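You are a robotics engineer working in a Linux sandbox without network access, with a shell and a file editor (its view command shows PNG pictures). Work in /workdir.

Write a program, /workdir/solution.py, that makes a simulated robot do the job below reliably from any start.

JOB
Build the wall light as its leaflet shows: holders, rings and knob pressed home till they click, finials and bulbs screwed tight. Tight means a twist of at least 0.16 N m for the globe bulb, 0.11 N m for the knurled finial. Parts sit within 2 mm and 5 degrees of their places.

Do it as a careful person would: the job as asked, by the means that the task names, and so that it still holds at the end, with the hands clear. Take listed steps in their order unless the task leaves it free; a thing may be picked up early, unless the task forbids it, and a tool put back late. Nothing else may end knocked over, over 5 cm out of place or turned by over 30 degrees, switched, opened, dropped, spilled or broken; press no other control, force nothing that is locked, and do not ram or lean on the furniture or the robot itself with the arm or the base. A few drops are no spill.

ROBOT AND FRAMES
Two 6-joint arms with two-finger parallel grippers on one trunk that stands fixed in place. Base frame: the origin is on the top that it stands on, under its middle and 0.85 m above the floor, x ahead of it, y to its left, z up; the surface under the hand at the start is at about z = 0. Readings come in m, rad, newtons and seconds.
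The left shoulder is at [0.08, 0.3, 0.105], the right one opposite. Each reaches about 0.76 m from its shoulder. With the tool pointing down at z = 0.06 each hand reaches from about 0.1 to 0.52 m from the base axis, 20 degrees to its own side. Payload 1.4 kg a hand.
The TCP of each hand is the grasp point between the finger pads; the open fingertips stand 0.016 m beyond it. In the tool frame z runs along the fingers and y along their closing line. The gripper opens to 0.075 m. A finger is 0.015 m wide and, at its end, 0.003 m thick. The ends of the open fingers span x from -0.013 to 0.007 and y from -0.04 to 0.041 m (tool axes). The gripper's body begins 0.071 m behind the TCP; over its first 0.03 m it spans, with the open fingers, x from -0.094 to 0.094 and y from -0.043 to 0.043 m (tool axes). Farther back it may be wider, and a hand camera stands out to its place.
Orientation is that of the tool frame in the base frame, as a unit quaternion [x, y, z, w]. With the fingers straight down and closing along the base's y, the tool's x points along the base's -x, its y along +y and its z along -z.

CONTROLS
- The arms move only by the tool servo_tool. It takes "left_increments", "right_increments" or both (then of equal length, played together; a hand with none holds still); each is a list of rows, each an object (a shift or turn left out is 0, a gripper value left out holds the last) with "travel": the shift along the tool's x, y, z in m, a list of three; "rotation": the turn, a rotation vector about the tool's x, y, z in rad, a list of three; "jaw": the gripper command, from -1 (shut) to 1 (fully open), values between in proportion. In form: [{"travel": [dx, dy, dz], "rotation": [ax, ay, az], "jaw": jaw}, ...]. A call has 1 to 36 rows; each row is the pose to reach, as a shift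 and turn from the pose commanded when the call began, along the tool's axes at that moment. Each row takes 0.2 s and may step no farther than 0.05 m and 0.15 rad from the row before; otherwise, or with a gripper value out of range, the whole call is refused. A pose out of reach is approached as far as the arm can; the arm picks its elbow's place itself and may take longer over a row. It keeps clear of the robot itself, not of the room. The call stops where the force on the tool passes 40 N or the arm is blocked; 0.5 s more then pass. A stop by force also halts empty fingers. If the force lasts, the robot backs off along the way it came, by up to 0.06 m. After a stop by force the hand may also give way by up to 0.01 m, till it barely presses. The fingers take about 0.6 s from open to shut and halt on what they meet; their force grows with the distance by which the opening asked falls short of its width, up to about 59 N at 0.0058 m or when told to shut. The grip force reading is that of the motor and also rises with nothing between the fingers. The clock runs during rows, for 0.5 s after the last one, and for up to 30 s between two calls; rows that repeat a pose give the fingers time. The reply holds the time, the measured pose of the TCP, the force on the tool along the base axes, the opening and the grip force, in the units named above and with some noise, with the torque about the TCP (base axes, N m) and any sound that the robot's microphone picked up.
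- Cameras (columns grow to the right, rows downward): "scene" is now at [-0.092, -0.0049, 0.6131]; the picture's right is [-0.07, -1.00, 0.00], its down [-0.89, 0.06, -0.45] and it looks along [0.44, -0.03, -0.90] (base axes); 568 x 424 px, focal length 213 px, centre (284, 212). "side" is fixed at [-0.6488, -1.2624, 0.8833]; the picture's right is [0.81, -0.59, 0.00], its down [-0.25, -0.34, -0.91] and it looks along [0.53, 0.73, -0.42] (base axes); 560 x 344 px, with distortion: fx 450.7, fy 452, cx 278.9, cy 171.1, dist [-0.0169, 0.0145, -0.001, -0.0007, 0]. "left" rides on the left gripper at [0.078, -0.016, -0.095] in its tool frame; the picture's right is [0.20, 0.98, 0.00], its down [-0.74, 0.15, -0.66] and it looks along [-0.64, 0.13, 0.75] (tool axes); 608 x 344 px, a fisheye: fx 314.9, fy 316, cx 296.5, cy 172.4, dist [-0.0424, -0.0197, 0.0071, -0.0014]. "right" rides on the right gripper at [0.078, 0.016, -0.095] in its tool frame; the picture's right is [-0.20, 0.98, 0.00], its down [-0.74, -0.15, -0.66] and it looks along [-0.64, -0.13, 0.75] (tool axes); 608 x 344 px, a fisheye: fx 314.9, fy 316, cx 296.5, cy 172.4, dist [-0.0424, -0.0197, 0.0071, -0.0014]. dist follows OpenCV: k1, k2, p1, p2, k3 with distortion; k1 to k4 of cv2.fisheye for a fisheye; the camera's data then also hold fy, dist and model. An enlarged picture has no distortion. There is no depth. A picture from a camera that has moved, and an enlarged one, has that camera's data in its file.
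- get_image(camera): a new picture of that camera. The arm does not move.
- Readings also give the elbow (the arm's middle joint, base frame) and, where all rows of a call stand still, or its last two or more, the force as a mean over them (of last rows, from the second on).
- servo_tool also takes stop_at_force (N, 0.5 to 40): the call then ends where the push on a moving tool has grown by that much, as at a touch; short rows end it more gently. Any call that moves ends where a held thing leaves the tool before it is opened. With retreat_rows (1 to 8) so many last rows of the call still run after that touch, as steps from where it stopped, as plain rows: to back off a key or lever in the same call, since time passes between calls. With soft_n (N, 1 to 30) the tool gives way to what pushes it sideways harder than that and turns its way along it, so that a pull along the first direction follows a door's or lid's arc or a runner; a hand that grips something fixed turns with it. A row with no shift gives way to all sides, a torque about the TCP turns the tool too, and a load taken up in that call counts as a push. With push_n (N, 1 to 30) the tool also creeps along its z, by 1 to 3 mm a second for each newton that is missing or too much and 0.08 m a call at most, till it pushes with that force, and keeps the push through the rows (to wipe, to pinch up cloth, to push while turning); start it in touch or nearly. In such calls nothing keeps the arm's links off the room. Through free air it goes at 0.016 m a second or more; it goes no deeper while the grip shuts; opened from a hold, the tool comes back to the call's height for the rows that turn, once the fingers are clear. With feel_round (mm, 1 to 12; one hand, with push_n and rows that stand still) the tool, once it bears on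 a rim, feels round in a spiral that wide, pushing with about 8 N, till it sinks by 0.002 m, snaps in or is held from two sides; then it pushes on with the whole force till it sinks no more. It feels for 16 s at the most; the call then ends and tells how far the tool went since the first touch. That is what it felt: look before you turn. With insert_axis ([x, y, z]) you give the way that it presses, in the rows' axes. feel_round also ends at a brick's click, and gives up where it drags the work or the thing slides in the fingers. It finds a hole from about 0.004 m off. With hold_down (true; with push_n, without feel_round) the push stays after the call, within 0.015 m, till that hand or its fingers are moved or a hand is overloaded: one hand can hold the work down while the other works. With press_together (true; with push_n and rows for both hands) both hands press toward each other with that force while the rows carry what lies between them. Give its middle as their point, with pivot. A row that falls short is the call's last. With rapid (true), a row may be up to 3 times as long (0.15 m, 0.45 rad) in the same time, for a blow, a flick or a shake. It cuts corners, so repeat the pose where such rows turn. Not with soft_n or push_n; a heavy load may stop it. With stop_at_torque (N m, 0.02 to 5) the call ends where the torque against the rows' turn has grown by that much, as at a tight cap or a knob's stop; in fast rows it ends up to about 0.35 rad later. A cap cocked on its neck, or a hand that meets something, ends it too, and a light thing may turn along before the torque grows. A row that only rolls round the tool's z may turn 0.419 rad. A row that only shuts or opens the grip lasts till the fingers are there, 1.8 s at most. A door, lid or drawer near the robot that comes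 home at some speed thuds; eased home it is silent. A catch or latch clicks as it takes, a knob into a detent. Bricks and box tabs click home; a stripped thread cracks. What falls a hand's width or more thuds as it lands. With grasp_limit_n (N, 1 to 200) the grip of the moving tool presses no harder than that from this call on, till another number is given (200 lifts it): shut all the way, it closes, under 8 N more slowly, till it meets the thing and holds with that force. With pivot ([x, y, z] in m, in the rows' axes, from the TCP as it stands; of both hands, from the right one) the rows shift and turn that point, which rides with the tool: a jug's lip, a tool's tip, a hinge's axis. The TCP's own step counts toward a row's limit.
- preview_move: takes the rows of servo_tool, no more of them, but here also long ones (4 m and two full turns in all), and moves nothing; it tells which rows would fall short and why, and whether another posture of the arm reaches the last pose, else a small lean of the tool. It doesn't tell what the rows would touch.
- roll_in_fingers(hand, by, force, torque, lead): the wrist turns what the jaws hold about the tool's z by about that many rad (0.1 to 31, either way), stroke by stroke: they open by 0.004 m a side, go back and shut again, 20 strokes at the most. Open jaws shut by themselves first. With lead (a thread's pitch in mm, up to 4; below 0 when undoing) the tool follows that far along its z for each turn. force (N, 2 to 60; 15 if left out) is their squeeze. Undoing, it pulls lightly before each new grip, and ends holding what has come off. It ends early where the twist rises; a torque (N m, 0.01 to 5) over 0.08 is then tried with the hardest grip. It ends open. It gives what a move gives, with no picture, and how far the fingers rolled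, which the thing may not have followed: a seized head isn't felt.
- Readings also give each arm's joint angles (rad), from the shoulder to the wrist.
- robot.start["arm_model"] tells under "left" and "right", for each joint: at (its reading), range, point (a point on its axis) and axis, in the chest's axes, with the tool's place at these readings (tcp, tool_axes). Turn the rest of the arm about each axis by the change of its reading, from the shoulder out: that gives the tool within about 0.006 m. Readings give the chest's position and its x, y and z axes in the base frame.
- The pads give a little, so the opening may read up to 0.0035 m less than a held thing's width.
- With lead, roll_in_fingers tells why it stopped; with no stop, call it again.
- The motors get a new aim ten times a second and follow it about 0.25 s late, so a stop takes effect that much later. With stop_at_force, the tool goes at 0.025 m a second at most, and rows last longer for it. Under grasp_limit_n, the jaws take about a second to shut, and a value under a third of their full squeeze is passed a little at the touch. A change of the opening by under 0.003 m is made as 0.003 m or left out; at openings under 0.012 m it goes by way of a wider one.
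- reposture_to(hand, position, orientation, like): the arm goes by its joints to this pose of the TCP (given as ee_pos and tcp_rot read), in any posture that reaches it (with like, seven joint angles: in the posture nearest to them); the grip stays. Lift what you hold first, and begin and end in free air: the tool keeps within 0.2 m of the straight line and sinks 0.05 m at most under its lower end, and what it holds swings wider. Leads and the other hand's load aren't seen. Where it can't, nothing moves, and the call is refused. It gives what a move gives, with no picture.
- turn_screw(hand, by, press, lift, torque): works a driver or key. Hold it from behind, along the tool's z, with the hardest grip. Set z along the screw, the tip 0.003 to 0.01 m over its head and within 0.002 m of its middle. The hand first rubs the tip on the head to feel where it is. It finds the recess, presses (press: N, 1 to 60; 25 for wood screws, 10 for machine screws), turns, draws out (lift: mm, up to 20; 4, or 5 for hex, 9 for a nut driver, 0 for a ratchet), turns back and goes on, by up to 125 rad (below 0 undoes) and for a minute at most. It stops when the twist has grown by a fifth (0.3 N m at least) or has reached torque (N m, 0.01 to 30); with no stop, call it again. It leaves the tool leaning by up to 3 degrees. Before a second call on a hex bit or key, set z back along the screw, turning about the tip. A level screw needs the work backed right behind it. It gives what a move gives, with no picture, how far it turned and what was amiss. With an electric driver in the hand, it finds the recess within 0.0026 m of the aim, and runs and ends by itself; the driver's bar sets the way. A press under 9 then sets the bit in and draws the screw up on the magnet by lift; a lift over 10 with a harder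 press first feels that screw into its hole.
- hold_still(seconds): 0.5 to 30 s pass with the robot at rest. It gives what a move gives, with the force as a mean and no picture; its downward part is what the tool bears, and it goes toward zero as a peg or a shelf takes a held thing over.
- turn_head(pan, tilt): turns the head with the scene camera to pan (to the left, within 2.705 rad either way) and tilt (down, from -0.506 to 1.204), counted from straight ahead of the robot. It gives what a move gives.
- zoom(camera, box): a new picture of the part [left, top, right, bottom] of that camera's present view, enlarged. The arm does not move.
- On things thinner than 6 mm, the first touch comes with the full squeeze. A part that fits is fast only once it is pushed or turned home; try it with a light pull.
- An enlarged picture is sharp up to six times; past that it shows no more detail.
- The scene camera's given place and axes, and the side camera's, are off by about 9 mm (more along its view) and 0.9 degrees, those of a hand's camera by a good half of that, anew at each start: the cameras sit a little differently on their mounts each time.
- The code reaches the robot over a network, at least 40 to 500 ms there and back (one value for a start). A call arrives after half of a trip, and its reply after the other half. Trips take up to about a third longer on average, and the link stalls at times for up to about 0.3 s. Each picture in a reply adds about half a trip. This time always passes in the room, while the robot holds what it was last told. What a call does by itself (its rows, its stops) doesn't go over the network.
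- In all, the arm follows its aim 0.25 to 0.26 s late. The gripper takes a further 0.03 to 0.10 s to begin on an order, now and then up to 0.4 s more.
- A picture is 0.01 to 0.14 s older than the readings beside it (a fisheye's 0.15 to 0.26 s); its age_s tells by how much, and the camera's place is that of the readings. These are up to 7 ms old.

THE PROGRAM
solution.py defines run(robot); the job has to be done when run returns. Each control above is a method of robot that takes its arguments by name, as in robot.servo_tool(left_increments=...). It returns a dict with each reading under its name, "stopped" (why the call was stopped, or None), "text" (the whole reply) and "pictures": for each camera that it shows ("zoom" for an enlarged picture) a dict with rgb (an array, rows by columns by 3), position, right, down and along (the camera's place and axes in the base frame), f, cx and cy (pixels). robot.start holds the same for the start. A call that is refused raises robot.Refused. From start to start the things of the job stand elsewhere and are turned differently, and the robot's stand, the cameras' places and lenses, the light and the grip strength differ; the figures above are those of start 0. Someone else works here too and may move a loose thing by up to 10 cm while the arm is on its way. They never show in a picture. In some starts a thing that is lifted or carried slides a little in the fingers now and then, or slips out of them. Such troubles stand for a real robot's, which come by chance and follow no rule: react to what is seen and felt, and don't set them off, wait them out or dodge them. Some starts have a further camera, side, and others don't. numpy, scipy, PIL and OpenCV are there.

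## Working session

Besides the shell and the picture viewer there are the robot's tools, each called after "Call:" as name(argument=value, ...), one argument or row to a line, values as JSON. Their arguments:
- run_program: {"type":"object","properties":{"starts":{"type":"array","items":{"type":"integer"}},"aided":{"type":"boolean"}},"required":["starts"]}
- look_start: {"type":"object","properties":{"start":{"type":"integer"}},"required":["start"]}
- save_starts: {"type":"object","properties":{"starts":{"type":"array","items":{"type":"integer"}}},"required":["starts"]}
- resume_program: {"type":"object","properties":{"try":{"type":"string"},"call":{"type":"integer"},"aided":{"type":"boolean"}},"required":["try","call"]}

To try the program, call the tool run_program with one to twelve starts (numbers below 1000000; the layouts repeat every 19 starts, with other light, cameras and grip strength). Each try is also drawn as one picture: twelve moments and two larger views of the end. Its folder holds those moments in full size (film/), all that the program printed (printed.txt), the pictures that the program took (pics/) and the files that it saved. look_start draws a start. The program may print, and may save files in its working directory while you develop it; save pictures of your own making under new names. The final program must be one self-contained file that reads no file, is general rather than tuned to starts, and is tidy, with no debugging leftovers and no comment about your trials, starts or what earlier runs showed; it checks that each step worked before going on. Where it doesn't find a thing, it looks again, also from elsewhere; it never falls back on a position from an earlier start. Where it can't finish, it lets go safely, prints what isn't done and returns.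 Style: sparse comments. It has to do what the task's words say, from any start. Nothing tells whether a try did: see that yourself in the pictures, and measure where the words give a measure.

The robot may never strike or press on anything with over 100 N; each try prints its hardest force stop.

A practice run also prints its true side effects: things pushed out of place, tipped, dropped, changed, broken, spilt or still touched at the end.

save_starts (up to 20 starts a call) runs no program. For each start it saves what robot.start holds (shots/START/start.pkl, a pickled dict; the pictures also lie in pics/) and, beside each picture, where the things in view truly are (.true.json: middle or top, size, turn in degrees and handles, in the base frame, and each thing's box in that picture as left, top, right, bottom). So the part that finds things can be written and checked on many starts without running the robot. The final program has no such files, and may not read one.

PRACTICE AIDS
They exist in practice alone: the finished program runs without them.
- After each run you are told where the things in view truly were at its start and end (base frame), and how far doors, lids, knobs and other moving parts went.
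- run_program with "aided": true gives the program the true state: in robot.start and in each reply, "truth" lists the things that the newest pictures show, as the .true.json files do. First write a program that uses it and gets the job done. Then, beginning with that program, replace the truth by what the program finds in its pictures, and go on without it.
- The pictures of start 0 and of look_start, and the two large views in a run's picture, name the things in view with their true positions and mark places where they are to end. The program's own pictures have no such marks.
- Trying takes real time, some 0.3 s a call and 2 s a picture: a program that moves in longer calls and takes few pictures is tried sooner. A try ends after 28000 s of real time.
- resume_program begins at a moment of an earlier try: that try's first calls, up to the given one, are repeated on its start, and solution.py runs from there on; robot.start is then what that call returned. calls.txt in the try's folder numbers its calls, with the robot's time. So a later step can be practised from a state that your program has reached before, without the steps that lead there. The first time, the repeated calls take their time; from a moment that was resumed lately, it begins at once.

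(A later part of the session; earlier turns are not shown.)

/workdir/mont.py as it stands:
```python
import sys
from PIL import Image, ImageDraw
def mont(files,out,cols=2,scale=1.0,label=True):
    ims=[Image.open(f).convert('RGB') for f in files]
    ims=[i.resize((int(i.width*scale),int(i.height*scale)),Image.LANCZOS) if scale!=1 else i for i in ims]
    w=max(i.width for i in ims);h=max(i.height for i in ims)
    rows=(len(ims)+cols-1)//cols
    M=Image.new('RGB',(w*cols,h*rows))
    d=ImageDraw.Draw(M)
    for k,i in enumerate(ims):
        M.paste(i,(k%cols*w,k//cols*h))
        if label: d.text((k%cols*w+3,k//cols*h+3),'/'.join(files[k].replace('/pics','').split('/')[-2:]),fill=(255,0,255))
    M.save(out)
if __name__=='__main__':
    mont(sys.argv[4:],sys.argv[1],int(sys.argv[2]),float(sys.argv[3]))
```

```bash
cd /workdir && cat src/h_handler.py src/i_job.py
```

```text
# ---------------------------------------------------------------- handling

TIP, HOVER = 0.016, 0.035
Stance = collections.namedtuple('Stance', 'cost tool gap')
Plan = collections.namedtuple('Plan', 'cost arm thing clasp pick target put')


def cheapest(options):
    return min(filter(None, options), key=lambda option: option.cost, default=None)


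def clasp(kind, lean, depth):
    """The tool's pose in the frame of the part that it holds."""
    return tool_pose(EZ * kind.grip, 0, lean) @ shift(x=0.002, z=depth - TIP)


def ways_round(kind, T):
    """The part's pose turned about its axis in each way that it may be taken, with a cost."""
    if kind is PLATE:
        return [(T, 0), (T @ spin(math.pi), 0)]
    if T[2, 2] > 0.9 or T[2, 2] < -0.9:
        return [(T @ spin(k * math.pi / 12), 0) for k in range(24)]
    y = unit(cross(EZ, T[:3, 2]))
    T = pose(np.c_[cross(y, T[:3, 2]), y, T[:3, 2]], T[:3, 3])
    return [(T @ spin(half + a), abs(a)) for half in (0, math.pi) for a in (0, -0.25, 0.25, -0.5, 0.5)]


def nearest_like(kind, T, target):
    """The target, turned about its axis to be as like T as it can."""
    x = inv(target)[:3, :3] @ between(T[:3, 2], target[:3, 2]) @ T[:3, 0]
    turn = math.atan2(x[1], x[0])
    return target @ spin(round(turn / math.pi) * math.pi if kind is PLATE else turn)


class Handler(Surveyor):
    """Picks parts up and sets them down."""

    def stance(self, arm, space, kind, T, G, rise, least=0.001):
        """The handiest pose of the tool for a part at T, held at G, that is free for a straight rise."""
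        options, best = [], None
        for turned, cost in ways_round(kind, T):
            tool = turned @ G
            q = arm.solve(tool, 0.05) if tool[2, 2] < -0.35 else None
            top = None if q is None else arm.solve(shift(z=rise) @ tool, 0.04)
            if top is not None and all(abs(top - refused).max() > 0.15 for refused in arm.refused):
                cramped = max(0, 0.15 - min(arm.chain.margin(q), arm.chain.margin(top)))
                options.append((cost + 1.5 * (1 + tool[2, 2]) + 3 * cramped + 0.1 * abs(q[5]), tool, q, top))
        for cost, tool, q, top in sorted(options, key=lambda o: o[0]):
            for extra, play in ((0, 0.016), (0.1, 0.01), (0.25, 0.006)):
                if best and cost + extra >= best.cost:
                    break
                opening = min(0.075, kind.width + play)
                gap = space.hand_gap(arm, q, opening)
                if gap > least:
                    gap = min(gap, *(space.hand_gap(arm, q + s * (top - q), opening) for s in (0.15, 0.35, 0.65, 1)))
                if gap > least:
                    best = cheapest([best, Stance(cost + extra + (max(0, 0.009 - gap) / 0.008) ** 2, tool, opening)])
        return best

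    def plan(self, arm, thing, target, rise, most_lean, lean_cost=1.0):
        """The handiest way for this arm to take a thing straight to target."""
        kind, space, best = thing.kind, self.bench.space(arm, [thing], others=False), None
        leans = [a * RAD for a in range(-90, 91, 6) if abs(a) <= most_lean]
        for cost, lean, depth in sorted((lean_cost * abs(a) + 0.15 * k, a, d) for a in leans for k, d in enumerate(kind.depths)):
            if best and cost >= best.cost:
                break
            G = clasp(kind, lean, depth)
            pick = self.stance(arm, space, kind, thing.T, G, HOVER)
            put = pick and self.stance(arm, space, kind, target, G, rise)
            if put:
                best = cheapest([best, Plan(cost + pick.cost + put.cost, arm, thing, G, pick, target, put)])
        return best

    def free_spots(self, thing, arms):
        """Clear places on the bench or a tray, the handiest for these arms first."""
        bench, spots = self.bench, []
        space = Space(bench.furniture() + [s for t in bench.things if t is not thing for s in t.solids()])
        for xy in (vec(x, y) for x in np.arange(0.1, bench.back, 0.02) for y in np.arange(*bench.ends, 0.02)):
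            reach = [norm(xy - arm.foot[:2, 3]) for arm in arms]
            floors = {bench.floor(xy + d) for d in itertools.product((-0.035, 0.035), repeat=2)}
            if min(reach) > 0.17 and max(reach) < 0.44 and len(floors) == 1:
                gap = space.gap(np.array([[*xy, bench.floor(xy) + 0.025, 0.02]]))
                if gap > thing.kind.radius - 0.008:
                    spots.append((3 * max(abs(r - 0.29) for r in reach) + 15 * (Space.FAR - gap) + 0.3 * norm(xy - thing.centre[:2]), xy))
        chosen = []
        for _, xy in sorted(spots, key=lambda s: s[0]):
            if all(norm(xy - other) > 0.05 for other in chosen):
                chosen.append(xy)
        return chosen

    def rests(self, thing, arm, worker, lying):
        """Poses in which arm may set a thing down for worker."""
        kind = thing.kind
        for xy in self.free_spots(thing, {arm, worker})[:5]:
            out = xy - worker.foot[:2, 3]
            for tilt, yaw in [(t * RAD, a) for t in kind.lies[:1] for a in (0, math.pi)] if lying else [(0, 0)] * (kind is not BULB):
                yield kind.resting(xy, self.bench.floor(xy), tilt, math.atan2(out[1], out[0]) + yaw)

    def detour(self, thing, worker):
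        """A way to set a thing down where worker can take it better: standing, or else lying to be stood up."""
        for lying, arm in itertools.product((False, True), sorted(self.arms, key=lambda a: a is not worker)):
            plans = [self.plan(arm, thing, T, 0.025, 90, 0.1) for T in self.rests(thing, arm, worker, lying)]
            if any(plans):
                return cheapest(p._replace(cost=p.cost + 0.05 * k) for k, p in enumerate(plans) if p)
        return None

    def inspect(self, arm, thing):
        """Looks at a thing from close by; one that is not there is forgotten and looked for round about."""
        kind, bench = thing.kind, self.bench
        distance, radius = (0.3, 0.16) if kind is PLATE else (0.17, kind.height / 2 + 0.03)
        axis = thing.T[:3, 2] if kind is HOLDER and not thing.upright else None
        if self.stand_over(arm, thing.centre, distance, axis):
            return self.refind(arm, thing, self.view_from_hand(arm, thing.centre, radius), thorough=True)
        thing.sure = True
        return True

    def refind(self, arm, thing, view, thorough=False):
        """Corrects a thing's pose from a close view; True where it is about as it was thought to be."""
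        kind, before, bench = thing.kind, copy.copy(thing), self.bench
        fits = [rest_fit(view, kind, thing.T, 0.003, tries=1500)]
        if kind is not PLATE and (thorough or not fits[0] or fits[0].score < 0.6):
            others = [(t.kind, t.T) for t in bench.things if t is not thing and t.score > 0.55]
            fits += spot(view, kind, bench.floor, lambda xy: np.linalg.norm(xy - before.centre[:2], axis=-1) < 0.025, others, 2)
        fit = max(filter(None, fits), key=lambda f: f.score, default=None)
        log('refind', kind.name, [f and round(f.score, 2) for f in fits], fit and (kind.centre(fit.T) - before.centre) * 1e3, fit and fit.T[:3, 2], fit and fit.sure)
        if not fit or fit.score < 0.5:
            bench.things.remove(thing)
            if self.stand_over(arm, before.centre, 0.28):
                bench.take_in(self.view_from_hand(arm, before.centre, 0.15), [kind])
            return False
        thing.seen(fit)
        return norm(thing.centre - before.centre) < 0.008 and angle_of(thing.T[:3, 2], before.T[:3, 2]) < 0.25

    def pick(self, plan):
        """Takes the planned thing; False where it has to be planned anew."""
        arm, thing, kind = plan.arm, plan.thing, plan.thing.kind
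        self.make_room(arm)
        if not thing.upright and (thing.sharpness < 3500 or not thing.sure) and not self.inspect(arm, thing):
            return False
        taken = plan.pick.tool @ inv(plan.clasp)
        tool = nearest_like(kind, taken, thing.T) @ plan.clasp
        above = arm.solve(shift(z=HOVER) @ tool, 0.01)
        if above is None or not self.travel(arm, above, gap=min(0.075, plan.pick.gap + 0.02), rest=2):
            arm.refused.append(arm.solve(shift(z=HOVER) @ plan.pick.tool))
            return False
        view = self.view_from_hand(arm, thing.centre, 0.11 if kind is PLATE else max(kind.radius, kind.height / 2) + 0.02)
        if not self.refind(arm, thing, view):
            return False
        tool = nearest_like(kind, taken, thing.T) @ plan.clasp
        reach = kind.height - kind.grip + kind.depths[0] + 0.004 if thing.upright else kind.radius + 0.012
        stopped = arm.glide(shift(z=min(reach, HOVER)) @ tool, gap=plan.pick.gap)
        arm.settle(shift(z=min(reach, HOVER)) @ tool, 0.001)
        stopped = stopped or arm.glide(shift(z=0.004) @ tool, pace=0.008) or arm.glide(tool, rest=0)
        off = arm.tool[:3, 3] - tool[:3, 3]
        log('at part', stopped, off * 1e3, arm.force)
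        if not stopped and norm(off) < 0.004:
            arm.settle(tool, 0.001, tries=2)
            hold = inv(arm.tool) @ nearest_like(kind, taken, thing.T)
            arm.grip(kind.squeeze)
            log('gripped', arm.opening, arm.reply[arm.name + '_grip_force'], (arm.tool[:3, 3] - tool[:3, 3]) * 1e3)
            if -0.005 < arm.opening - kind.width < 0.002:
                arm.held, arm.hold = thing, centred(kind, hold)
                arm.glide(shift(z=0.012) @ arm.tool, shift(z=HOVER) @ arm.tool)
                return self.holding(arm)
            arm.open(plan.pick.gap)
        elif stopped:
            arm.refused.append(above)
        arm.glide(shift(z=HOVER) @ tool)
        thing.sharpness = 1
        return False

    def holding(self, arm):
        """Is the part still in the fingers? One that has slipped out is forgotten."""
        if arm.held and arm.opening < arm.held.kind.width - 0.007:
            log('LOST', arm.held.kind.name, arm.opening)
            self.bench.things.remove(arm.held)
            arm.held = None
        return arm.held is not None

    def sight_held(self, arm):
        """Measures how the part sits in the fingers."""
        kind = arm.held.kind
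        size = 0.1 if kind is PLATE else max(kind.radius, kind.height / 2) + 0.012
        view = arm.look(apply(arm.tool @ arm.hold, EZ * kind.height / 2), size)
        view.cov = np.zeros((6, 6))
        about = adjoint(inv(arm.hold) @ pose(p=apply(arm.hold, EZ * kind.grip)))
        for doubt in (1, 4):
            spread = about * vec(0.0012 * doubt, 0.0005, 0.001 * doubt, 0.008, 0.03 * doubt, 0.008)
            fit = find(view, kind.shape, view.T @ inv(arm.eye) @ arm.hold, spread, tries=1500 * doubt)
            log('held', kind.name, fit and round(fit.quality, 2), fit and fit.count, fit and np.linalg.solve(about, untwist(inv(arm.hold) @ arm.eye @ fit.C)) * 1e3)
            if fit and fit.quality > 0.5:
                arm.hold = arm.eye @ fit.C
                return True
        return False

    def carry(self, arm, target, rise):
        """Brings the held part over target and measures it there; gives the stance, or None."""
        for _ in range(4):
            hold = arm.hold
            stance = self.stance(arm, self.bench.space(arm, [arm.held]), arm.held.kind, target, inv(hold), rise, -0.003)
            if stance is None:
                break
            above = arm.solve(shift(z=rise) @ stance.tool)
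            arrived = self.travel(arm, above, rest=2)
            if not self.holding(arm):
                break
            if not arrived:
                arm.refused.append(above)
            elif not self.sight_held(arm) or norm(arm.hold[:3, 3] - hold[:3, 3]) < 0.003:
                return stance
        return None

    def tool_for(self, arm, target):
        """The tool's pose, the nearest to its present one, that puts the held part at target."""
        return nearest_like(arm.held.kind, arm.tool @ arm.hold, target) @ inv(arm.hold)

    def release(self, arm, gap, rise):
        thing, tool = arm.held, arm.tool
        thing.T, arm.held = tool @ arm.hold, None
        arm.open(gap)
        arm.glide(shift(z=0.01) @ tool, shift(z=rise) @ tool)

    def set_down(self, arm, targets):
        """Sets the held part down in the first of these poses that the arm can reach."""
        thing = arm.held
        for target in targets:
            stance = self.carry(arm, target, 0.025)
            if stance:
                tool = self.tool_for(arm, target)
                arm.glide(shift(z=0.005) @ tool)
                arm.settle(shift(z=0.005) @ tool, 0.002, tries=2)
                arm.glide(shift(z=-0.002) @ tool, pace=0.004, free=False)
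                log('set down', (arm.tool[:3, 3] - tool[:3, 3]) * 1e3, arm.force)
                self.release(arm, stance.gap, 0.025)
                thing.T = shift(*(thing.centre - thing.kind.centre(target))[:2]) @ target
            if not self.holding(arm):
                return
        raise Trouble(f'there is no place to put the {thing.kind.name} down')

    def put_aside(self, arm, worker):
        self.set_down(arm, itertools.chain(*(self.rests(arm.held, arm, worker, lying) for lying in (False, True)), [arm.held.T]))

    def fetch(self, kind, target, rise, most_lean):
        """Ends with a part of this kind in a hand that can set it at target."""
        worker = min(self.arms, key=lambda arm: norm(arm.foot[:2, 3] - target[:2, 3]))
        for _ in range(12):
            things = self.candidates(kind)
            plan = cheapest(self.plan(arm, thing, target, rise, most_lean) for thing in things for arm in self.arms)
            direct = plan is not None
            plan = plan or next(filter(None, (self.detour(thing, worker) for thing in things)), None)
            if plan is None:
                raise Trouble(f'no way to take the {kind.name}')
            log('plan', kind.name, plan.arm.name, 'direct' * direct, 'cost %.2f' % plan.cost, plan.thing.centre * 1e3, 'lean %.0f' % (math.asin(plan.clasp[0, 2]) / RAD), plan.pick.cost, plan.pick.gap, plan.put.cost, plan.put.gap, plan.target[:3, 3] * 1e3)
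            if self.pick(plan):
                if direct:
                    return plan
                self.set_down(plan.arm, [plan.target, plan.thing.T])
        raise Trouble(f'the {kind.name} will not come to hand')

    def candidates(self, kind):
        things = [t for t in self.bench.loose(kind) if t.score > 0.5]
        if not things:
            raise Trouble(f'no {kind.name} is to be found')
        return sorted(things, key=lambda t: -t.score)


def centred(kind, hold):
    """How a part at hold, in the tool's frame, sits once the fingers have shut on it."""
    at = apply(hold, EZ * kind.grip)
    R = hold[:3, :3]
    if kind is PLATE:
        R = between(R[:, 1], EY * np.sign(R[1, 1])) @ R
    elif kind is not BULB:
        R = between(R[:, 2], unit(R[:, 2] * (1, 0, 1))) @ R
    return pose(R, at * (1, 0, 1)) @ shift(z=-kind.grip)


# ---------------------------------------------------------------- assembly

# a part's places on the board, the height of its foot there, and the height at which the foot enters
Step = collections.namedtuple('Step', 'kind places height entry fixing lean')
STEPS = [Step(HOLDER, SEATS, 0.0222, SEAT_TOP, 'press', 18), Step(PLATE, SEATS[1:2], 0.028, 0.0585, 'lower', 24),
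         Step(FINIAL, STUDS, 0.044, STUD_TOP, 'screw', 12), Step(ROSETTE, SEATS, 0.044, 0.0728, 'lower', 24),
         Step(SHADE, SEATS, 0.056, 0.0728, 'lower', 24), Step(RING, SEATS, 0.059, 0.0728, 'press', 24),
         Step(BULB, SEATS, 0.055, 0.0728, 'screw', 42), Step(KNOB, [SHAFT], 0.0225, SHAFT_TOP, 'press', 18)]
PROBES = [(0, 0)] + [(r * math.cos(a), r * math.sin(a)) for r, n in ((0.001, 5), (0.002, 9)) for a in np.arange(n) * 2 * math.pi / n]


def swung(T, about, angle):
    return pose(p=about[:3, 3]) @ spin(angle) @ pose(p=-about[:3, 3]) @ T


class Job(Handler):
    def sight_board(self, arm, at, least=0.4):
        """Where a point of the board lies for this arm, as a level frame."""
        bench = self.bench
        view = self.view_from_hand(arm, apply(bench.board, (*at, 0.04)), 0.085)
        cover = [(arm.held.kind.shape, inv(arm.eye) @ arm.hold)] if arm.held else []
        for doubt in (1, 8) if least > 0.3 else (1,):
            spread = np.diag(vec(0.001 * doubt, 0.001 * doubt, 0.0005, 0.002, 0.002, 0.008 * doubt))
            fit = find(view, bench.assembly(), bench.board, spread, cover, 1000 * doubt)
            log('board', fit and round(fit.quality, 2), fit and fit.count, fit and untwist(inv(bench.board) @ fit.T) * 1e3)
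            if fit and fit.quality > least:
                p = apply(fit.T, (*at, 0.05))
                board = levelled(fit.T)
                board = pose(p=p - apply(board, (*at, 0.05))) @ board
                bench.move_board(levelled(board))
                return board
        return None

    def aim(self, arm, at):
        """Sights the board; where the held part hides it, first from one side."""
        board, home, tool = self.sight_board(arm, at), arm.q, arm.tool
        for side in (0.07, -0.07) * (board is None):
            q = arm.solve(shift(z=0.015) @ tool @ shift(y=side))
            if q is not None and self.travel(arm, q, rest=2):
                board = self.sight_board(arm, at)
            if board is not None:
                self.travel(arm, home, rest=2)
                closer = self.sight_board(arm, at, 0.1)
                return board if closer is None else closer
        return board

    def foot(self, arm, target):
        """Where the held part's foot is, from target."""
        return apply(arm.tool, arm.hold[:3, 3]) - target[:3, 3]

    def enter(self, arm, step, target):
        """Feels the held part in over its rim; gives the place where it went in, or None."""
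        entry, push = step.entry - step.height, 4 if step.fixing == 'press' else 0
        for x, y in PROBES:
            at = lambda z: self.tool_for(arm, shift(x, y, entry + z) @ target)
            arm.glide(at(0.003), pace=0.006)
            arm.settle(at(0.003), 0.0005, arm.hold[:3, 3], tries=3)
            before = self.foot(arm, target)
            arm.glide(at(-0.007), pace=0.004, free=False, rest=2, push=push)
            off = self.foot(arm, target)
            log('probe', before * 1e3, off * 1e3, entry * 1e3, arm.force)
            if not self.holding(arm):
                return None
            if off[2] < entry - 0.0017:
                return shift(*off[:2] / 2) @ target
        return None

    def press(self, arm, step, target):
        """Presses the held part home, harder and harder till it clicks."""
        arm.heard = ''
        arm.grip(60)
        for force in (6, 12, 18, 24, 29, 33):
            arm.glide(self.tool_for(arm, target), push=force, free=False, rest=2)
            log('press', force, self.foot(arm, target) * 1e3, arm.force, arm.opening)
            if 'snap' in arm.heard or 'click' in arm.heard:
                break
        arm.glide(arm.tool, free=False)
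        return 'snap' in arm.heard or 'click' in arm.heard

    def lower(self, arm, step, target):
        """Lets the held part down till it rests."""
        arm.glide(self.tool_for(arm, shift(z=0.003) @ target), free=False, pace=0.008)
        log('lower', self.foot(arm, target) * 1e3, arm.force)
        arm.glide(self.tool_for(arm, shift(z=-0.004) @ target), free=False, pace=0.004, rest=2)
        log('lower', self.foot(arm, target) * 1e3, arm.force)
        down = self.foot(arm, target)[2] < 0.002
        arm.glide(arm.tool, free=False)
        return down

    def sweep(self, arm, tool, target, gap):
        """How far the hand can turn from tool round the upright through target: forward (clockwise) and back."""
        space, ends = self.bench.space(arm, [arm.held]), []
        for step in (-0.1, 0.1):
            angle, last = 0.0, arm.solve(tool, 0.0)
            while last is not None:
                q = arm.solve(shift(z=-0.003) @ swung(tool, target, angle + step), 0.05)
                if q is None or abs(q - last).max() > 0.35 or space.hand_gap(arm, q, gap) < 0.001:
                    break
                angle, last = angle + step, q
            ends.append(angle)
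        return ends

    def swing(self, arm, tool, target, start, end, height, **options):
        """Turns the hand from one angle to another with the part at this height; gives the stop and the angle reached."""
        angles = np.linspace(start, end, 2 + int(abs(end - start) / 0.2))[1:]
        stopped = arm.glide(*(swung(shift(z=height) @ tool, target, a) for a in angles), free=False, **options)
        middle = (start + end) / 2
        return stopped, middle + wrap(rotvec(arm.tool[:3, :3] @ tool[:3, :3].T)[2] - middle)

    def screw(self, arm, step, target):
        """Turns the held part in, stroke by stroke; True where it came tight at its depth."""
        kind, tool, angle, turned, firm = step.kind, self.tool_for(arm, target), 0.0, 0.0, False
        gap, height = min(0.075, kind.width + 0.01), lambda: max(self.foot(arm, target)[2], 0.0)
        low, high = self.sweep(arm, tool, target, gap)
        log('sweep', low, high)
        for _ in range(60):
            if angle - low < 0.4:
                level = height()
                arm.open(gap)
                stopped, angle = self.swing(arm, tool, target, angle, high, level, turn=0.28, rapid=True)
                high = angle - 0.1 if stopped else high
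                log('back', stopped, self.foot(arm, target) * 1e3, angle - high)
            arm.grip(60 if firm else kind.squeeze)
            if not self.holding(arm):
                return False
            if firm:
                stopped, reached = self.swing(arm, tool, target, angle, angle - 0.35, height() - 0.002, turn=0.02, stop_at_torque=0.2)
            else:
                stopped, reached = self.swing(arm, tool, target, angle, low, height() - 0.002, stop_at_torque=0.15)
            turned, angle = turned + angle - reached, reached
            log('stroke', round(turned / RAD), firm, (stopped or '')[:50], self.foot(arm, target) * 1e3, arm.torque, arm.opening)
            tight = 'torque' in (stopped or '') or firm and arm.torque[2] > 0.2
            if tight and firm:
                return height() < 0.002
            firm, low = tight, angle if stopped and not tight else low
        return False

    def bring(self, step, at):
        """Fetches a part and sets it into its place; gives the plan and the place as the arm sees it."""
        place, rise = shift(*at, step.height), step.entry - step.height + 0.014
        plan = self.fetch(step.kind, self.bench.board @ place, rise, step.lean)
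        stance = self.carry(plan.arm, self.bench.board @ place, rise)
        board = self.aim(plan.arm, at)
        return plan._replace(put=stance), self.enter(plan.arm, step, board @ place)

    def fit(self, step, at):
        plan, target = self.bring(step, at)
        arm, thing = plan.arm, plan.thing
        done = getattr(self, step.fixing)(arm, step, target)
        log('DONE' if done else 'FAILED', step.kind.name, at)
        self.release(arm, plan.put.gap, step.entry - step.height + 0.014)
        thing.place = shift(*at, step.height)
        self.bench.move_board(self.bench.board)
        arm.look(thing.centre, 0.05)
        return done
```

```bash
cd /workdir && cat mk.py dev_tail.py dv.py t_ck.py vw.py; ls ex runs; cat ex/b2.py
```

```text
# python3 mk.py experiment.py : builds solution.py = sources + dev harness + experiment
import glob,sys
s=''.join(open(f).read() for f in sorted(glob.glob('/workdir/src/[a-z]_*.py')))
s=s.replace('import collections\n',"import os\nos.environ['OMP_NUM_THREADS']=os.environ['OPENBLAS_NUM_THREADS']='1'\nimport collections\n",1)
s+=open('/workdir/dev_tail.py').read()+open(sys.argv[1]).read()
compile(s,'solution.py','exec'); open('/workdir/solution.py','w').write(s)


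# ---- development harness (not part of the final program)
import pickle, time, os, traceback, sys
np.set_printoptions(precision=2, suppress=True, linewidth=220)
_LOG = open('log.txt', 'w')
class _State: calls = 0; t = 0.0; views = 0; truth = None; cpu = time.process_time()
def log(*a): print('%4d %6.1f %5.1f' % (_State.calls, _State.t, time.process_time() - _State.cpu), *a, file=_LOG, flush=True)
_PLAIN = ('time_s', 'left_', 'right_', 'chest ', 'head pan', 'left joints allow', 'right joints allow')
class _Robot:
    def __init__(s, robot): s._r = robot; s.start = robot.start; s.Refused = robot.Refused
    def __getattr__(s, name):
        f = getattr(s._r, name)
        def call(**k):
            _State.calls += 1
            r = f(**k)
            _State.t = r.get('time_s', _State.t); _State.last = r
            if r.get('truth'): _State.truth = r['truth']
            extra = [l[:300] for l in r.get('text', '').splitlines() if name not in ('zoom', 'get_image') and not l.startswith(_PLAIN)]
            if r.get('stopped') or extra: log('   *', name, r.get('stopped'), extra)
            return r
        return call
def _record(cls):
    plain = cls.look
    def look(self, *a, **k):
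        v = plain(self, *a, **k); v.cam = getattr(self, 'name', 'scene'); v.n = _State.views; v.call = _State.calls
        v.truth = _State.last.get('truth'); v.opening = getattr(self, 'opening', None); v.eye = getattr(self, 'eye', None)
        _State.views += 1; _flush(); _PENDING.append(v)
        return v
    cls.look = look
_PENDING = []
def _flush():
    while _PENDING:
        v = _PENDING.pop(); d = {k: x for k, x in vars(v).items() if k != 'layers'}
        d['rgb'] = cv2.imencode('.png', v.rgb)[1]; d['blocked'] = cv2.imencode('.png', v.blocked)[1]
        pickle.dump(d, open('view%03d.pkl' % v.n, 'wb'))
_record(Arm); _record(Bench)
_KINDS = {k.name: k for k in (PLATE, *ROUND_KINDS)}
_CLASSES = {c.__name__: c for c in list(globals().values()) if isinstance(c, type) and c.__module__ == Arm.__module__}
def _pack(o, memo):
    if id(o) in memo: return memo[id(o)]
    if isinstance(o, Kind): return ('#kind', o.name)
    if isinstance(o, _Robot): return ('#robot',)
    if isinstance(o, (View, Fit)): return None
    if type(o).__name__ in _CLASSES:
        d = memo[id(o)] = {'#class': type(o).__name__}
        d.update({k: _pack(v, memo) for k, v in vars(o).items()}); return d
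    if isinstance(o, (list, tuple)): return type(o)(_pack(v, memo) for v in o)
    if isinstance(o, dict): return {k: _pack(v, memo) for k, v in o.items() if k not in ('rgb', 'truth')}
    return o
def _unpack(o, robot, memo):
    if id(o) in memo: return memo[id(o)]
    if isinstance(o, tuple) and o and isinstance(o[0], str) and o[0][0] == '#': return robot if o[0] == '#robot' else _KINDS[o[1]]
    if isinstance(o, dict) and '#class' in o:
        name = o['#class']; cls = _CLASSES.get('Job', _CLASSES[name]) if name in ('Surveyor', 'Handler', 'Job') else _CLASSES[name]
        x = memo[id(o)] = object.__new__(cls)
        vars(x).update({k: _unpack(v, robot, memo) for k, v in o.items() if k != '#class'}); return x
    if isinstance(o, (list, tuple)): return type(o)(_unpack(v, robot, memo) for v in o)
    if isinstance(o, dict): return {k: _unpack(v, robot, memo) for k, v in o.items()}
    return o
def checkpoint(job, name):
    _flush(); pickle.dump((_State.calls, _pack(job, {})), open('ck_%s.pkl' % name, 'wb')); log('== checkpoint', name, 'call', _State.calls)
def restore(robot, path):
    _State.calls, data = pickle.load(open(path, 'rb')); job = _unpack(data, robot, {}); _State.last = robot.start
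    _State.views = 500; job.__class__ = Job
    for a in job.arms: a.refused = getattr(a, 'refused', [])
    job.busy = getattr(job, 'busy', job.arms[0])
    return job
def show_things(bench):
    for t in sorted(bench.things, key=lambda t: t.kind.name):
        log('   ', t.kind.name, (t.centre * 1e3).round(1), 'axis', t.T[:3, 2].round(2), 'score %.2f sharp %.0f' % (t.score, t.sharpness), 'fitted' * t.fitted)
def run(robot):
    cv2.setNumThreads(1)
    robot = _Robot(robot)
    try:
        develop(robot)
    except Exception:
        log(traceback.format_exc()); print(traceback.format_exc()[-600:])
    finally:
        _flush(); log('end')
# offline helpers
import glob,pickle,sys,os,time
for _f in sorted(glob.glob('/workdir/src/[a-z]_*.py')): exec(open(_f).read())
from PIL import Image
np.set_printoptions(precision=4,suppress=True,linewidth=200)
def recs(d,tag=None):
    out=[pickle.load(open(f,'rb')) for f in sorted(glob.glob(d+'/rec*.pkl'))]
    return [p for p in out if tag is None or p['tag']==tag]
def draw(view,shape,C,k=2,img=None,col=(0,255,255)):
    im=cv2.resize(view.rgb,None,fx=k,fy=k,interpolation=cv2.INTER_CUBIC) if img is None else img
    for u in Trace(view,shape,C).uv: cv2.circle(im,tuple(np.round(((u+.5)*k-.5)*8).astype(int)),7,col,-1,cv2.LINE_AA,3)
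    return im
def tile(ims,out,cols=2):
    h=max(i.shape[0] for i in ims);w=max(i.shape[1] for i in ims)
    M=np.zeros((h*((len(ims)+cols-1)//cols),w*cols,3),np.uint8)
    for k,i in enumerate(ims): M[k//cols*h:k//cols*h+i.shape[0],k%cols*w:k%cols*w+i.shape[1]]=i
    Image.fromarray(M).save(out)
def gn(view,shape,C,sched=(10,6,4,3,2,2),prior=None):
    for reach in sched:
        tr=Trace(view,shape,C); o,g=tr.search(reach); J=tr.slopes(C); w0=np.clip(g/0.1,0,1)*(g>0.03); d=np.zeros(6)
        for it in range(4):
            w=w0/(1+((o-J@d)/(reach*0.35))**2)
            d=np.linalg.solve(J.T@(J*w[:,None])+np.diag([1e3]*3+[30]*3),J.T@(w*o))
        C=C@twist(d)
    return C,np.mean((np.abs(o-J@d)<1)&(g>0.03))
import json
def truth_of(s):
    th={}
    for f in glob.glob(f'/workdir/shots/{s%19}/pics/*.true.json'):
        for t in json.load(open(f))['things']: th[(t['name'],tuple(t['centre']))]=t
    return list(th.values())
def log(*a): pass
def vload(d,n):
    x=pickle.load(open(f'{d}/view{n:03d}.pkl','rb')); v=object.__new__(View); vars(v).update(x); v.layers={}
    v.rgb=cv2.imdecode(x['rgb'],-1); v.blocked=cv2.imdecode(x['blocked'],-1); return v
def vall(d): return [vload(d,int(f[-7:-4])) for f in sorted(glob.glob(d+'/view*.pkl'))]
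def shown(v,k=1.0):
    im=v.rgb.copy(); im[v.blocked>0]=im[v.blocked>0]*.6+np.array((100,0,0))
    cv2.putText(im,'%d %s c%d'%(v.n,v.cam,v.call),(4,20),0,.7,(255,255,0),2)
    return cv2.resize(im,None,fx=k,fy=k,interpolation=cv2.INTER_AREA)
def rundir(a):
    a=str(a); return a if '/' in a else sorted(glob.glob(f'/workdir/runs/{int(a.split(":")[0]):03d}_*'+(f'start{a.split(":")[1]}' if ':' in a else '')))[0]
def marks(view,shape,C,cover=None,k=1.5):
    im=cv2.resize(view.rgb,None,fx=k,fy=k,interpolation=cv2.INTER_CUBIC); tr=Trace(view,shape,C,cover); o,g=tr.search(2)
    for u,ok in zip(tr.uv,(abs(o)<1.2)&(g>.05)): cv2.circle(im,tuple(np.round(((u+.5)*k-.5)*8).astype(int)),11,(0,255,0) if ok else (255,0,255),-1,cv2.LINE_AA,3)
    return im
exec(open('/workdir/dv.py').read())
_src=open('/workdir/dev_tail.py').read()
import types
class _Robot: pass
_KINDS = {k.name: k for k in (PLATE, *ROUND_KINDS)}
_CLASSES = {c.__name__: c for c in list(globals().values()) if isinstance(c, type) and c.__module__ == Arm.__module__}
exec(_src[_src.index('def _unpack'):_src.index('def checkpoint')])
def ck(run,name):
    return _unpack(pickle.load(open(rundir(run)+f'/ck_{name}.pkl','rb'))[1],None,{})
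# python3 vw.py run[:start] cols scale n1 n2 a-b ... -> tmp/a.png
exec(open('/workdir/dv.py').read())
d=rundir(sys.argv[1]); ns=[]
for a in sys.argv[4:]:
    ns+=list(range(int(a.split('-')[0]),int(a.split('-')[1])+1)) if '-' in a else [int(a)]
tile([shown(vload(d,n),float(sys.argv[3])) for n in ns if os.path.exists(f'{d}/view{n:03d}.pkl')],'/workdir/tmp/a.png',int(sys.argv[2]))
ex:
b1.py
b2.py
f1.py
f2.py
f3.py
f4.py
guard.py
h1.py
h2.py
h3.py
phys.py
phys2.py
survey.py
txt.py

runs:
002_start0
003_start0
004_start0
005_start0
006_start0
006_start19
006_start2
007_start0
008_start0
008_start12
008_start15
008_start17
008_start2
008_start5
008_start9
009_start9
010_start0
010_start1
010_start13
010_start9
011_start11
012_start11
013_start11
014_start0
014_start11
015_start11
016_start11
017_start0
018_start11
019_start11
020_start11
021_start11
022_start11
023_start11
024_start11
025_start11
026_start11
027_start11
028_start11
def develop(robot):
    job = restore(robot, '/workdir/runs/027_start11/ck_s10.pkl')
    arm = job.arms[1]; target = job.target; tool = job.tool0; angle = job.angle; low, high = job.range
    for squeeze in (6, 10, 15, 22, 32, 45, 60):
        arm.open(0.058)
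        _, angle = job.swing(arm, tool, target, angle, 0.6, -0.003)
        arm.grip(squeeze)
        log('--- squeeze', squeeze, arm.opening, arm.reply['right_grip_force'], job.foot(arm, target) * 1e3)
        for k in range(1, 11):
            want = 0.6 - 0.03 * k
            _, angle = job.swing(arm, tool, target, want + 0.03, want, -0.004, rest=3)
            log(k, 'lag %.0f' % ((angle - want) * 1e3), 'turned %.0f' % ((0.6 - angle) * 1e3), arm.torque, arm.force, arm.opening, arm.reply['right_grip_force'])
        job.sight_board(arm, SEATS[0])
```

```bash
cd /workdir && grep -n "board\|held\|DONE\|FAILED" runs/025_start11/log.txt | head -60; ls runs/025_start11/*.pkl | wc -l; ls runs/002_start0/pics runs/003_start0/pics | head -40
```

```text
6: 421  769.7   3.4 held finial 0.47 66 [ 0.4   0.16 -1.16  1.35 43.28 -1.49]
7: 421  769.7   3.7 held finial 0.57 80 [ 0.35  0.17 -1.16  3.5  66.1  -3.88]
13: 436  792.1   4.2 held finial 0.62 54 [-1.56  0.05 -2.59  0.27 -3.73  0.  ]
14: 438  793.4   4.3 held finial 0.63 55 [ 0.15 -0.08 -0.21 -3.3  -1.39 -0.02]
15: 439  793.4   4.6 board 0.78 382 [-0.41  0.36 -0.59  2.9   2.14 -1.51]
40: 483  976.6   5.3 DONE finial (0.04, 0.013)
46: 495  995.4   5.9 held rosette 0.81 130 [ 0.11  0.01 -1.82 -2.68 -0.34  0.  ]
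47: 496  995.4   6.2 board 0.7 362 [ 0.2  -0.11 -0.21  1.05  2.55 -3.17]
51: 502 1004.9   6.2 DONE rosette (-0.08, 0.013)
57: 515 1024.5   6.8 held rosette 0.95 156 [-0.43  0.04 -0.71 -1.9  -2.51 -0.  ]
58: 516 1024.5   7.1 board 0.55 444 [ 0.34 -0.14 -0.83  5.25 -1.09  3.09]
62: 524 1035.6   7.1 DONE rosette (0.0, 0.013)
68: 537 1052.2   7.6 held rosette 0.66 108 [-1.33  0.13 -1.05 -2.08  3.71 -0.01]
69: 538 1052.2   7.9 board 0.62 383 [-0.86  0.73 -0.72  3.44  4.01 -2.07]
73: 543 1060.7   7.9 DONE rosette (0.08, 0.013)
79: 559 1082.5   9.2 held shade 0.49 85 [ -0.29   0.05  -0.45  -0.51 -12.82   0.  ]
80: 559 1082.5   9.6 held shade 0.49 85 [ -0.28   0.04  -0.48  -0.35 -12.38   0.  ]
81: 560 1082.5   9.9 board 0.44 394 [-0.06 -0.39  0.28  4.35  0.77  2.76]
85: 566 1091.3   9.9 DONE shade (-0.08, 0.013)
91: 579 1110.1  11.1 held shade 0.53 91 [-0.09  0.36  1.38  2.92 10.97  0.01]
92: 580 1110.1  11.5 board 0.46 562 [ 0.07  0.23 -0.36  0.84  3.39  0.32]
96: 586 1118.9  11.5 DONE shade (0.0, 0.013)
102: 603 1140.3  12.3 held shade 0.64 105 [ 0.2   0.15  0.47  0.1   1.14 -0.03]
103: 604 1140.3  12.6 board 0.49 412 [ 0.22 -0.01 -0.79  0.83  0.67  0.53]
107: 609 1148.3  12.7 DONE shade (0.08, 0.013)
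113: 622 1171.5  16.8 held ring 0.57 82 [ 0.22  0.06 -0.94  1.69  3.35 -0.  ]
114: 623 1171.5  17.2 board 0.5 575 [-0.32  0.74 -0.59  1.11  2.74 -0.66]
120: 633 1185.8  17.2 DONE ring (-0.08, 0.013)
129: 653 1214.4  21.1 held ring 0.6 87 [-0.08  0.12 -0.38  0.92 -5.4  -0.2 ]
130: 654 1214.4  21.6 board 0.42 661 [ 0.17 -0.57 -0.21  0.57 -3.45  1.02]
137: 665 1232.0  21.6 DONE ring (0.0, 0.013)
143: 679 1251.7  22.7 held ring 0.74 107 [ 1.56  0.03 -0.45  0.09  0.74 -0.04]
144: 680 1251.7  23.1 board 0.41 389 [ 0.33 -0.67 -0.53  0.35  1.77  6.35]
150: 687 1266.9  23.1 DONE ring (0.08, 0.013)
55
runs/002_start0/pics:
000_left.json
000_left.png
000_right.json
000_right.png
000_scene.json
000_scene.png
000_side.json
000_side.png
002_scene.json
002_scene.png
003_zoom.json
003_zoom.png
004_zoom.json
004_zoom.png
005_zoom.json
005_zoom.png
006_zoom.json
006_zoom.png

runs/003_start0/pics:
000_left.json
000_left.png
000_right.json
000_right.png
000_scene.json
000_scene.png
000_side.json
000_side.png
002_scene.json
002_scene.png
003_zoom.json
003_zoom.png
004_zoom.json
004_zoom.png
005_zoom.json
005_zoom.png
006_zoom.json
006_zoom.png
007_zoom.json
```

View /workdir/start0/pics/000_scene.png

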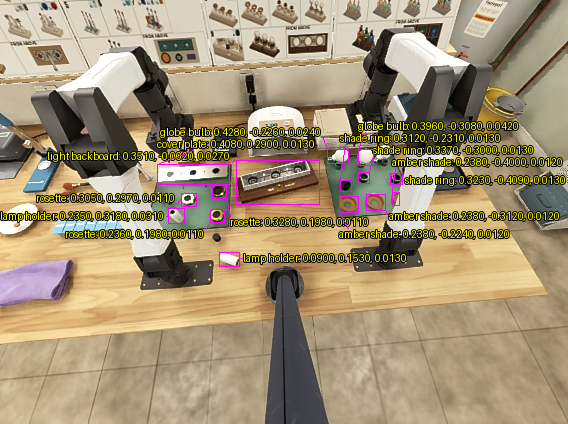

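```bash
cd /workdir && ls runs/003_start0/pics/*.png runs/004_start0/pics/*.png | tr '\n' ' '; python3 mont.py tmp/a.png 3 0.9 runs/003_start0/pics/00[3-9]_zoom.png runs/003_start0/pics/01[0-1]_zoom.png
```

```text
runs/003_start0/pics/000_left.png runs/003_start0/pics/000_right.png runs/003_start0/pics/000_scene.png runs/003_start0/pics/000_side.png runs/003_start0/pics/002_scene.png runs/003_start0/pics/003_zoom.png runs/003_start0/pics/004_zoom.png runs/003_start0/pics/005_zoom.png runs/003_start0/pics/006_zoom.png runs/003_start0/pics/007_zoom.png runs/003_start0/pics/009_scene.png runs/003_start0/pics/010_zoom.png runs/003_start0/pics/011_zoom.png runs/003_start0/pics/012_zoom.png runs/003_start0/pics/013_zoom.png runs/004_start0/pics/000_left.png runs/004_start0/pics/000_right.png runs/004_start0/pics/000_scene.png runs/004_start0/pics/000_side.png runs/004_start0/pics/021_left.png 
```

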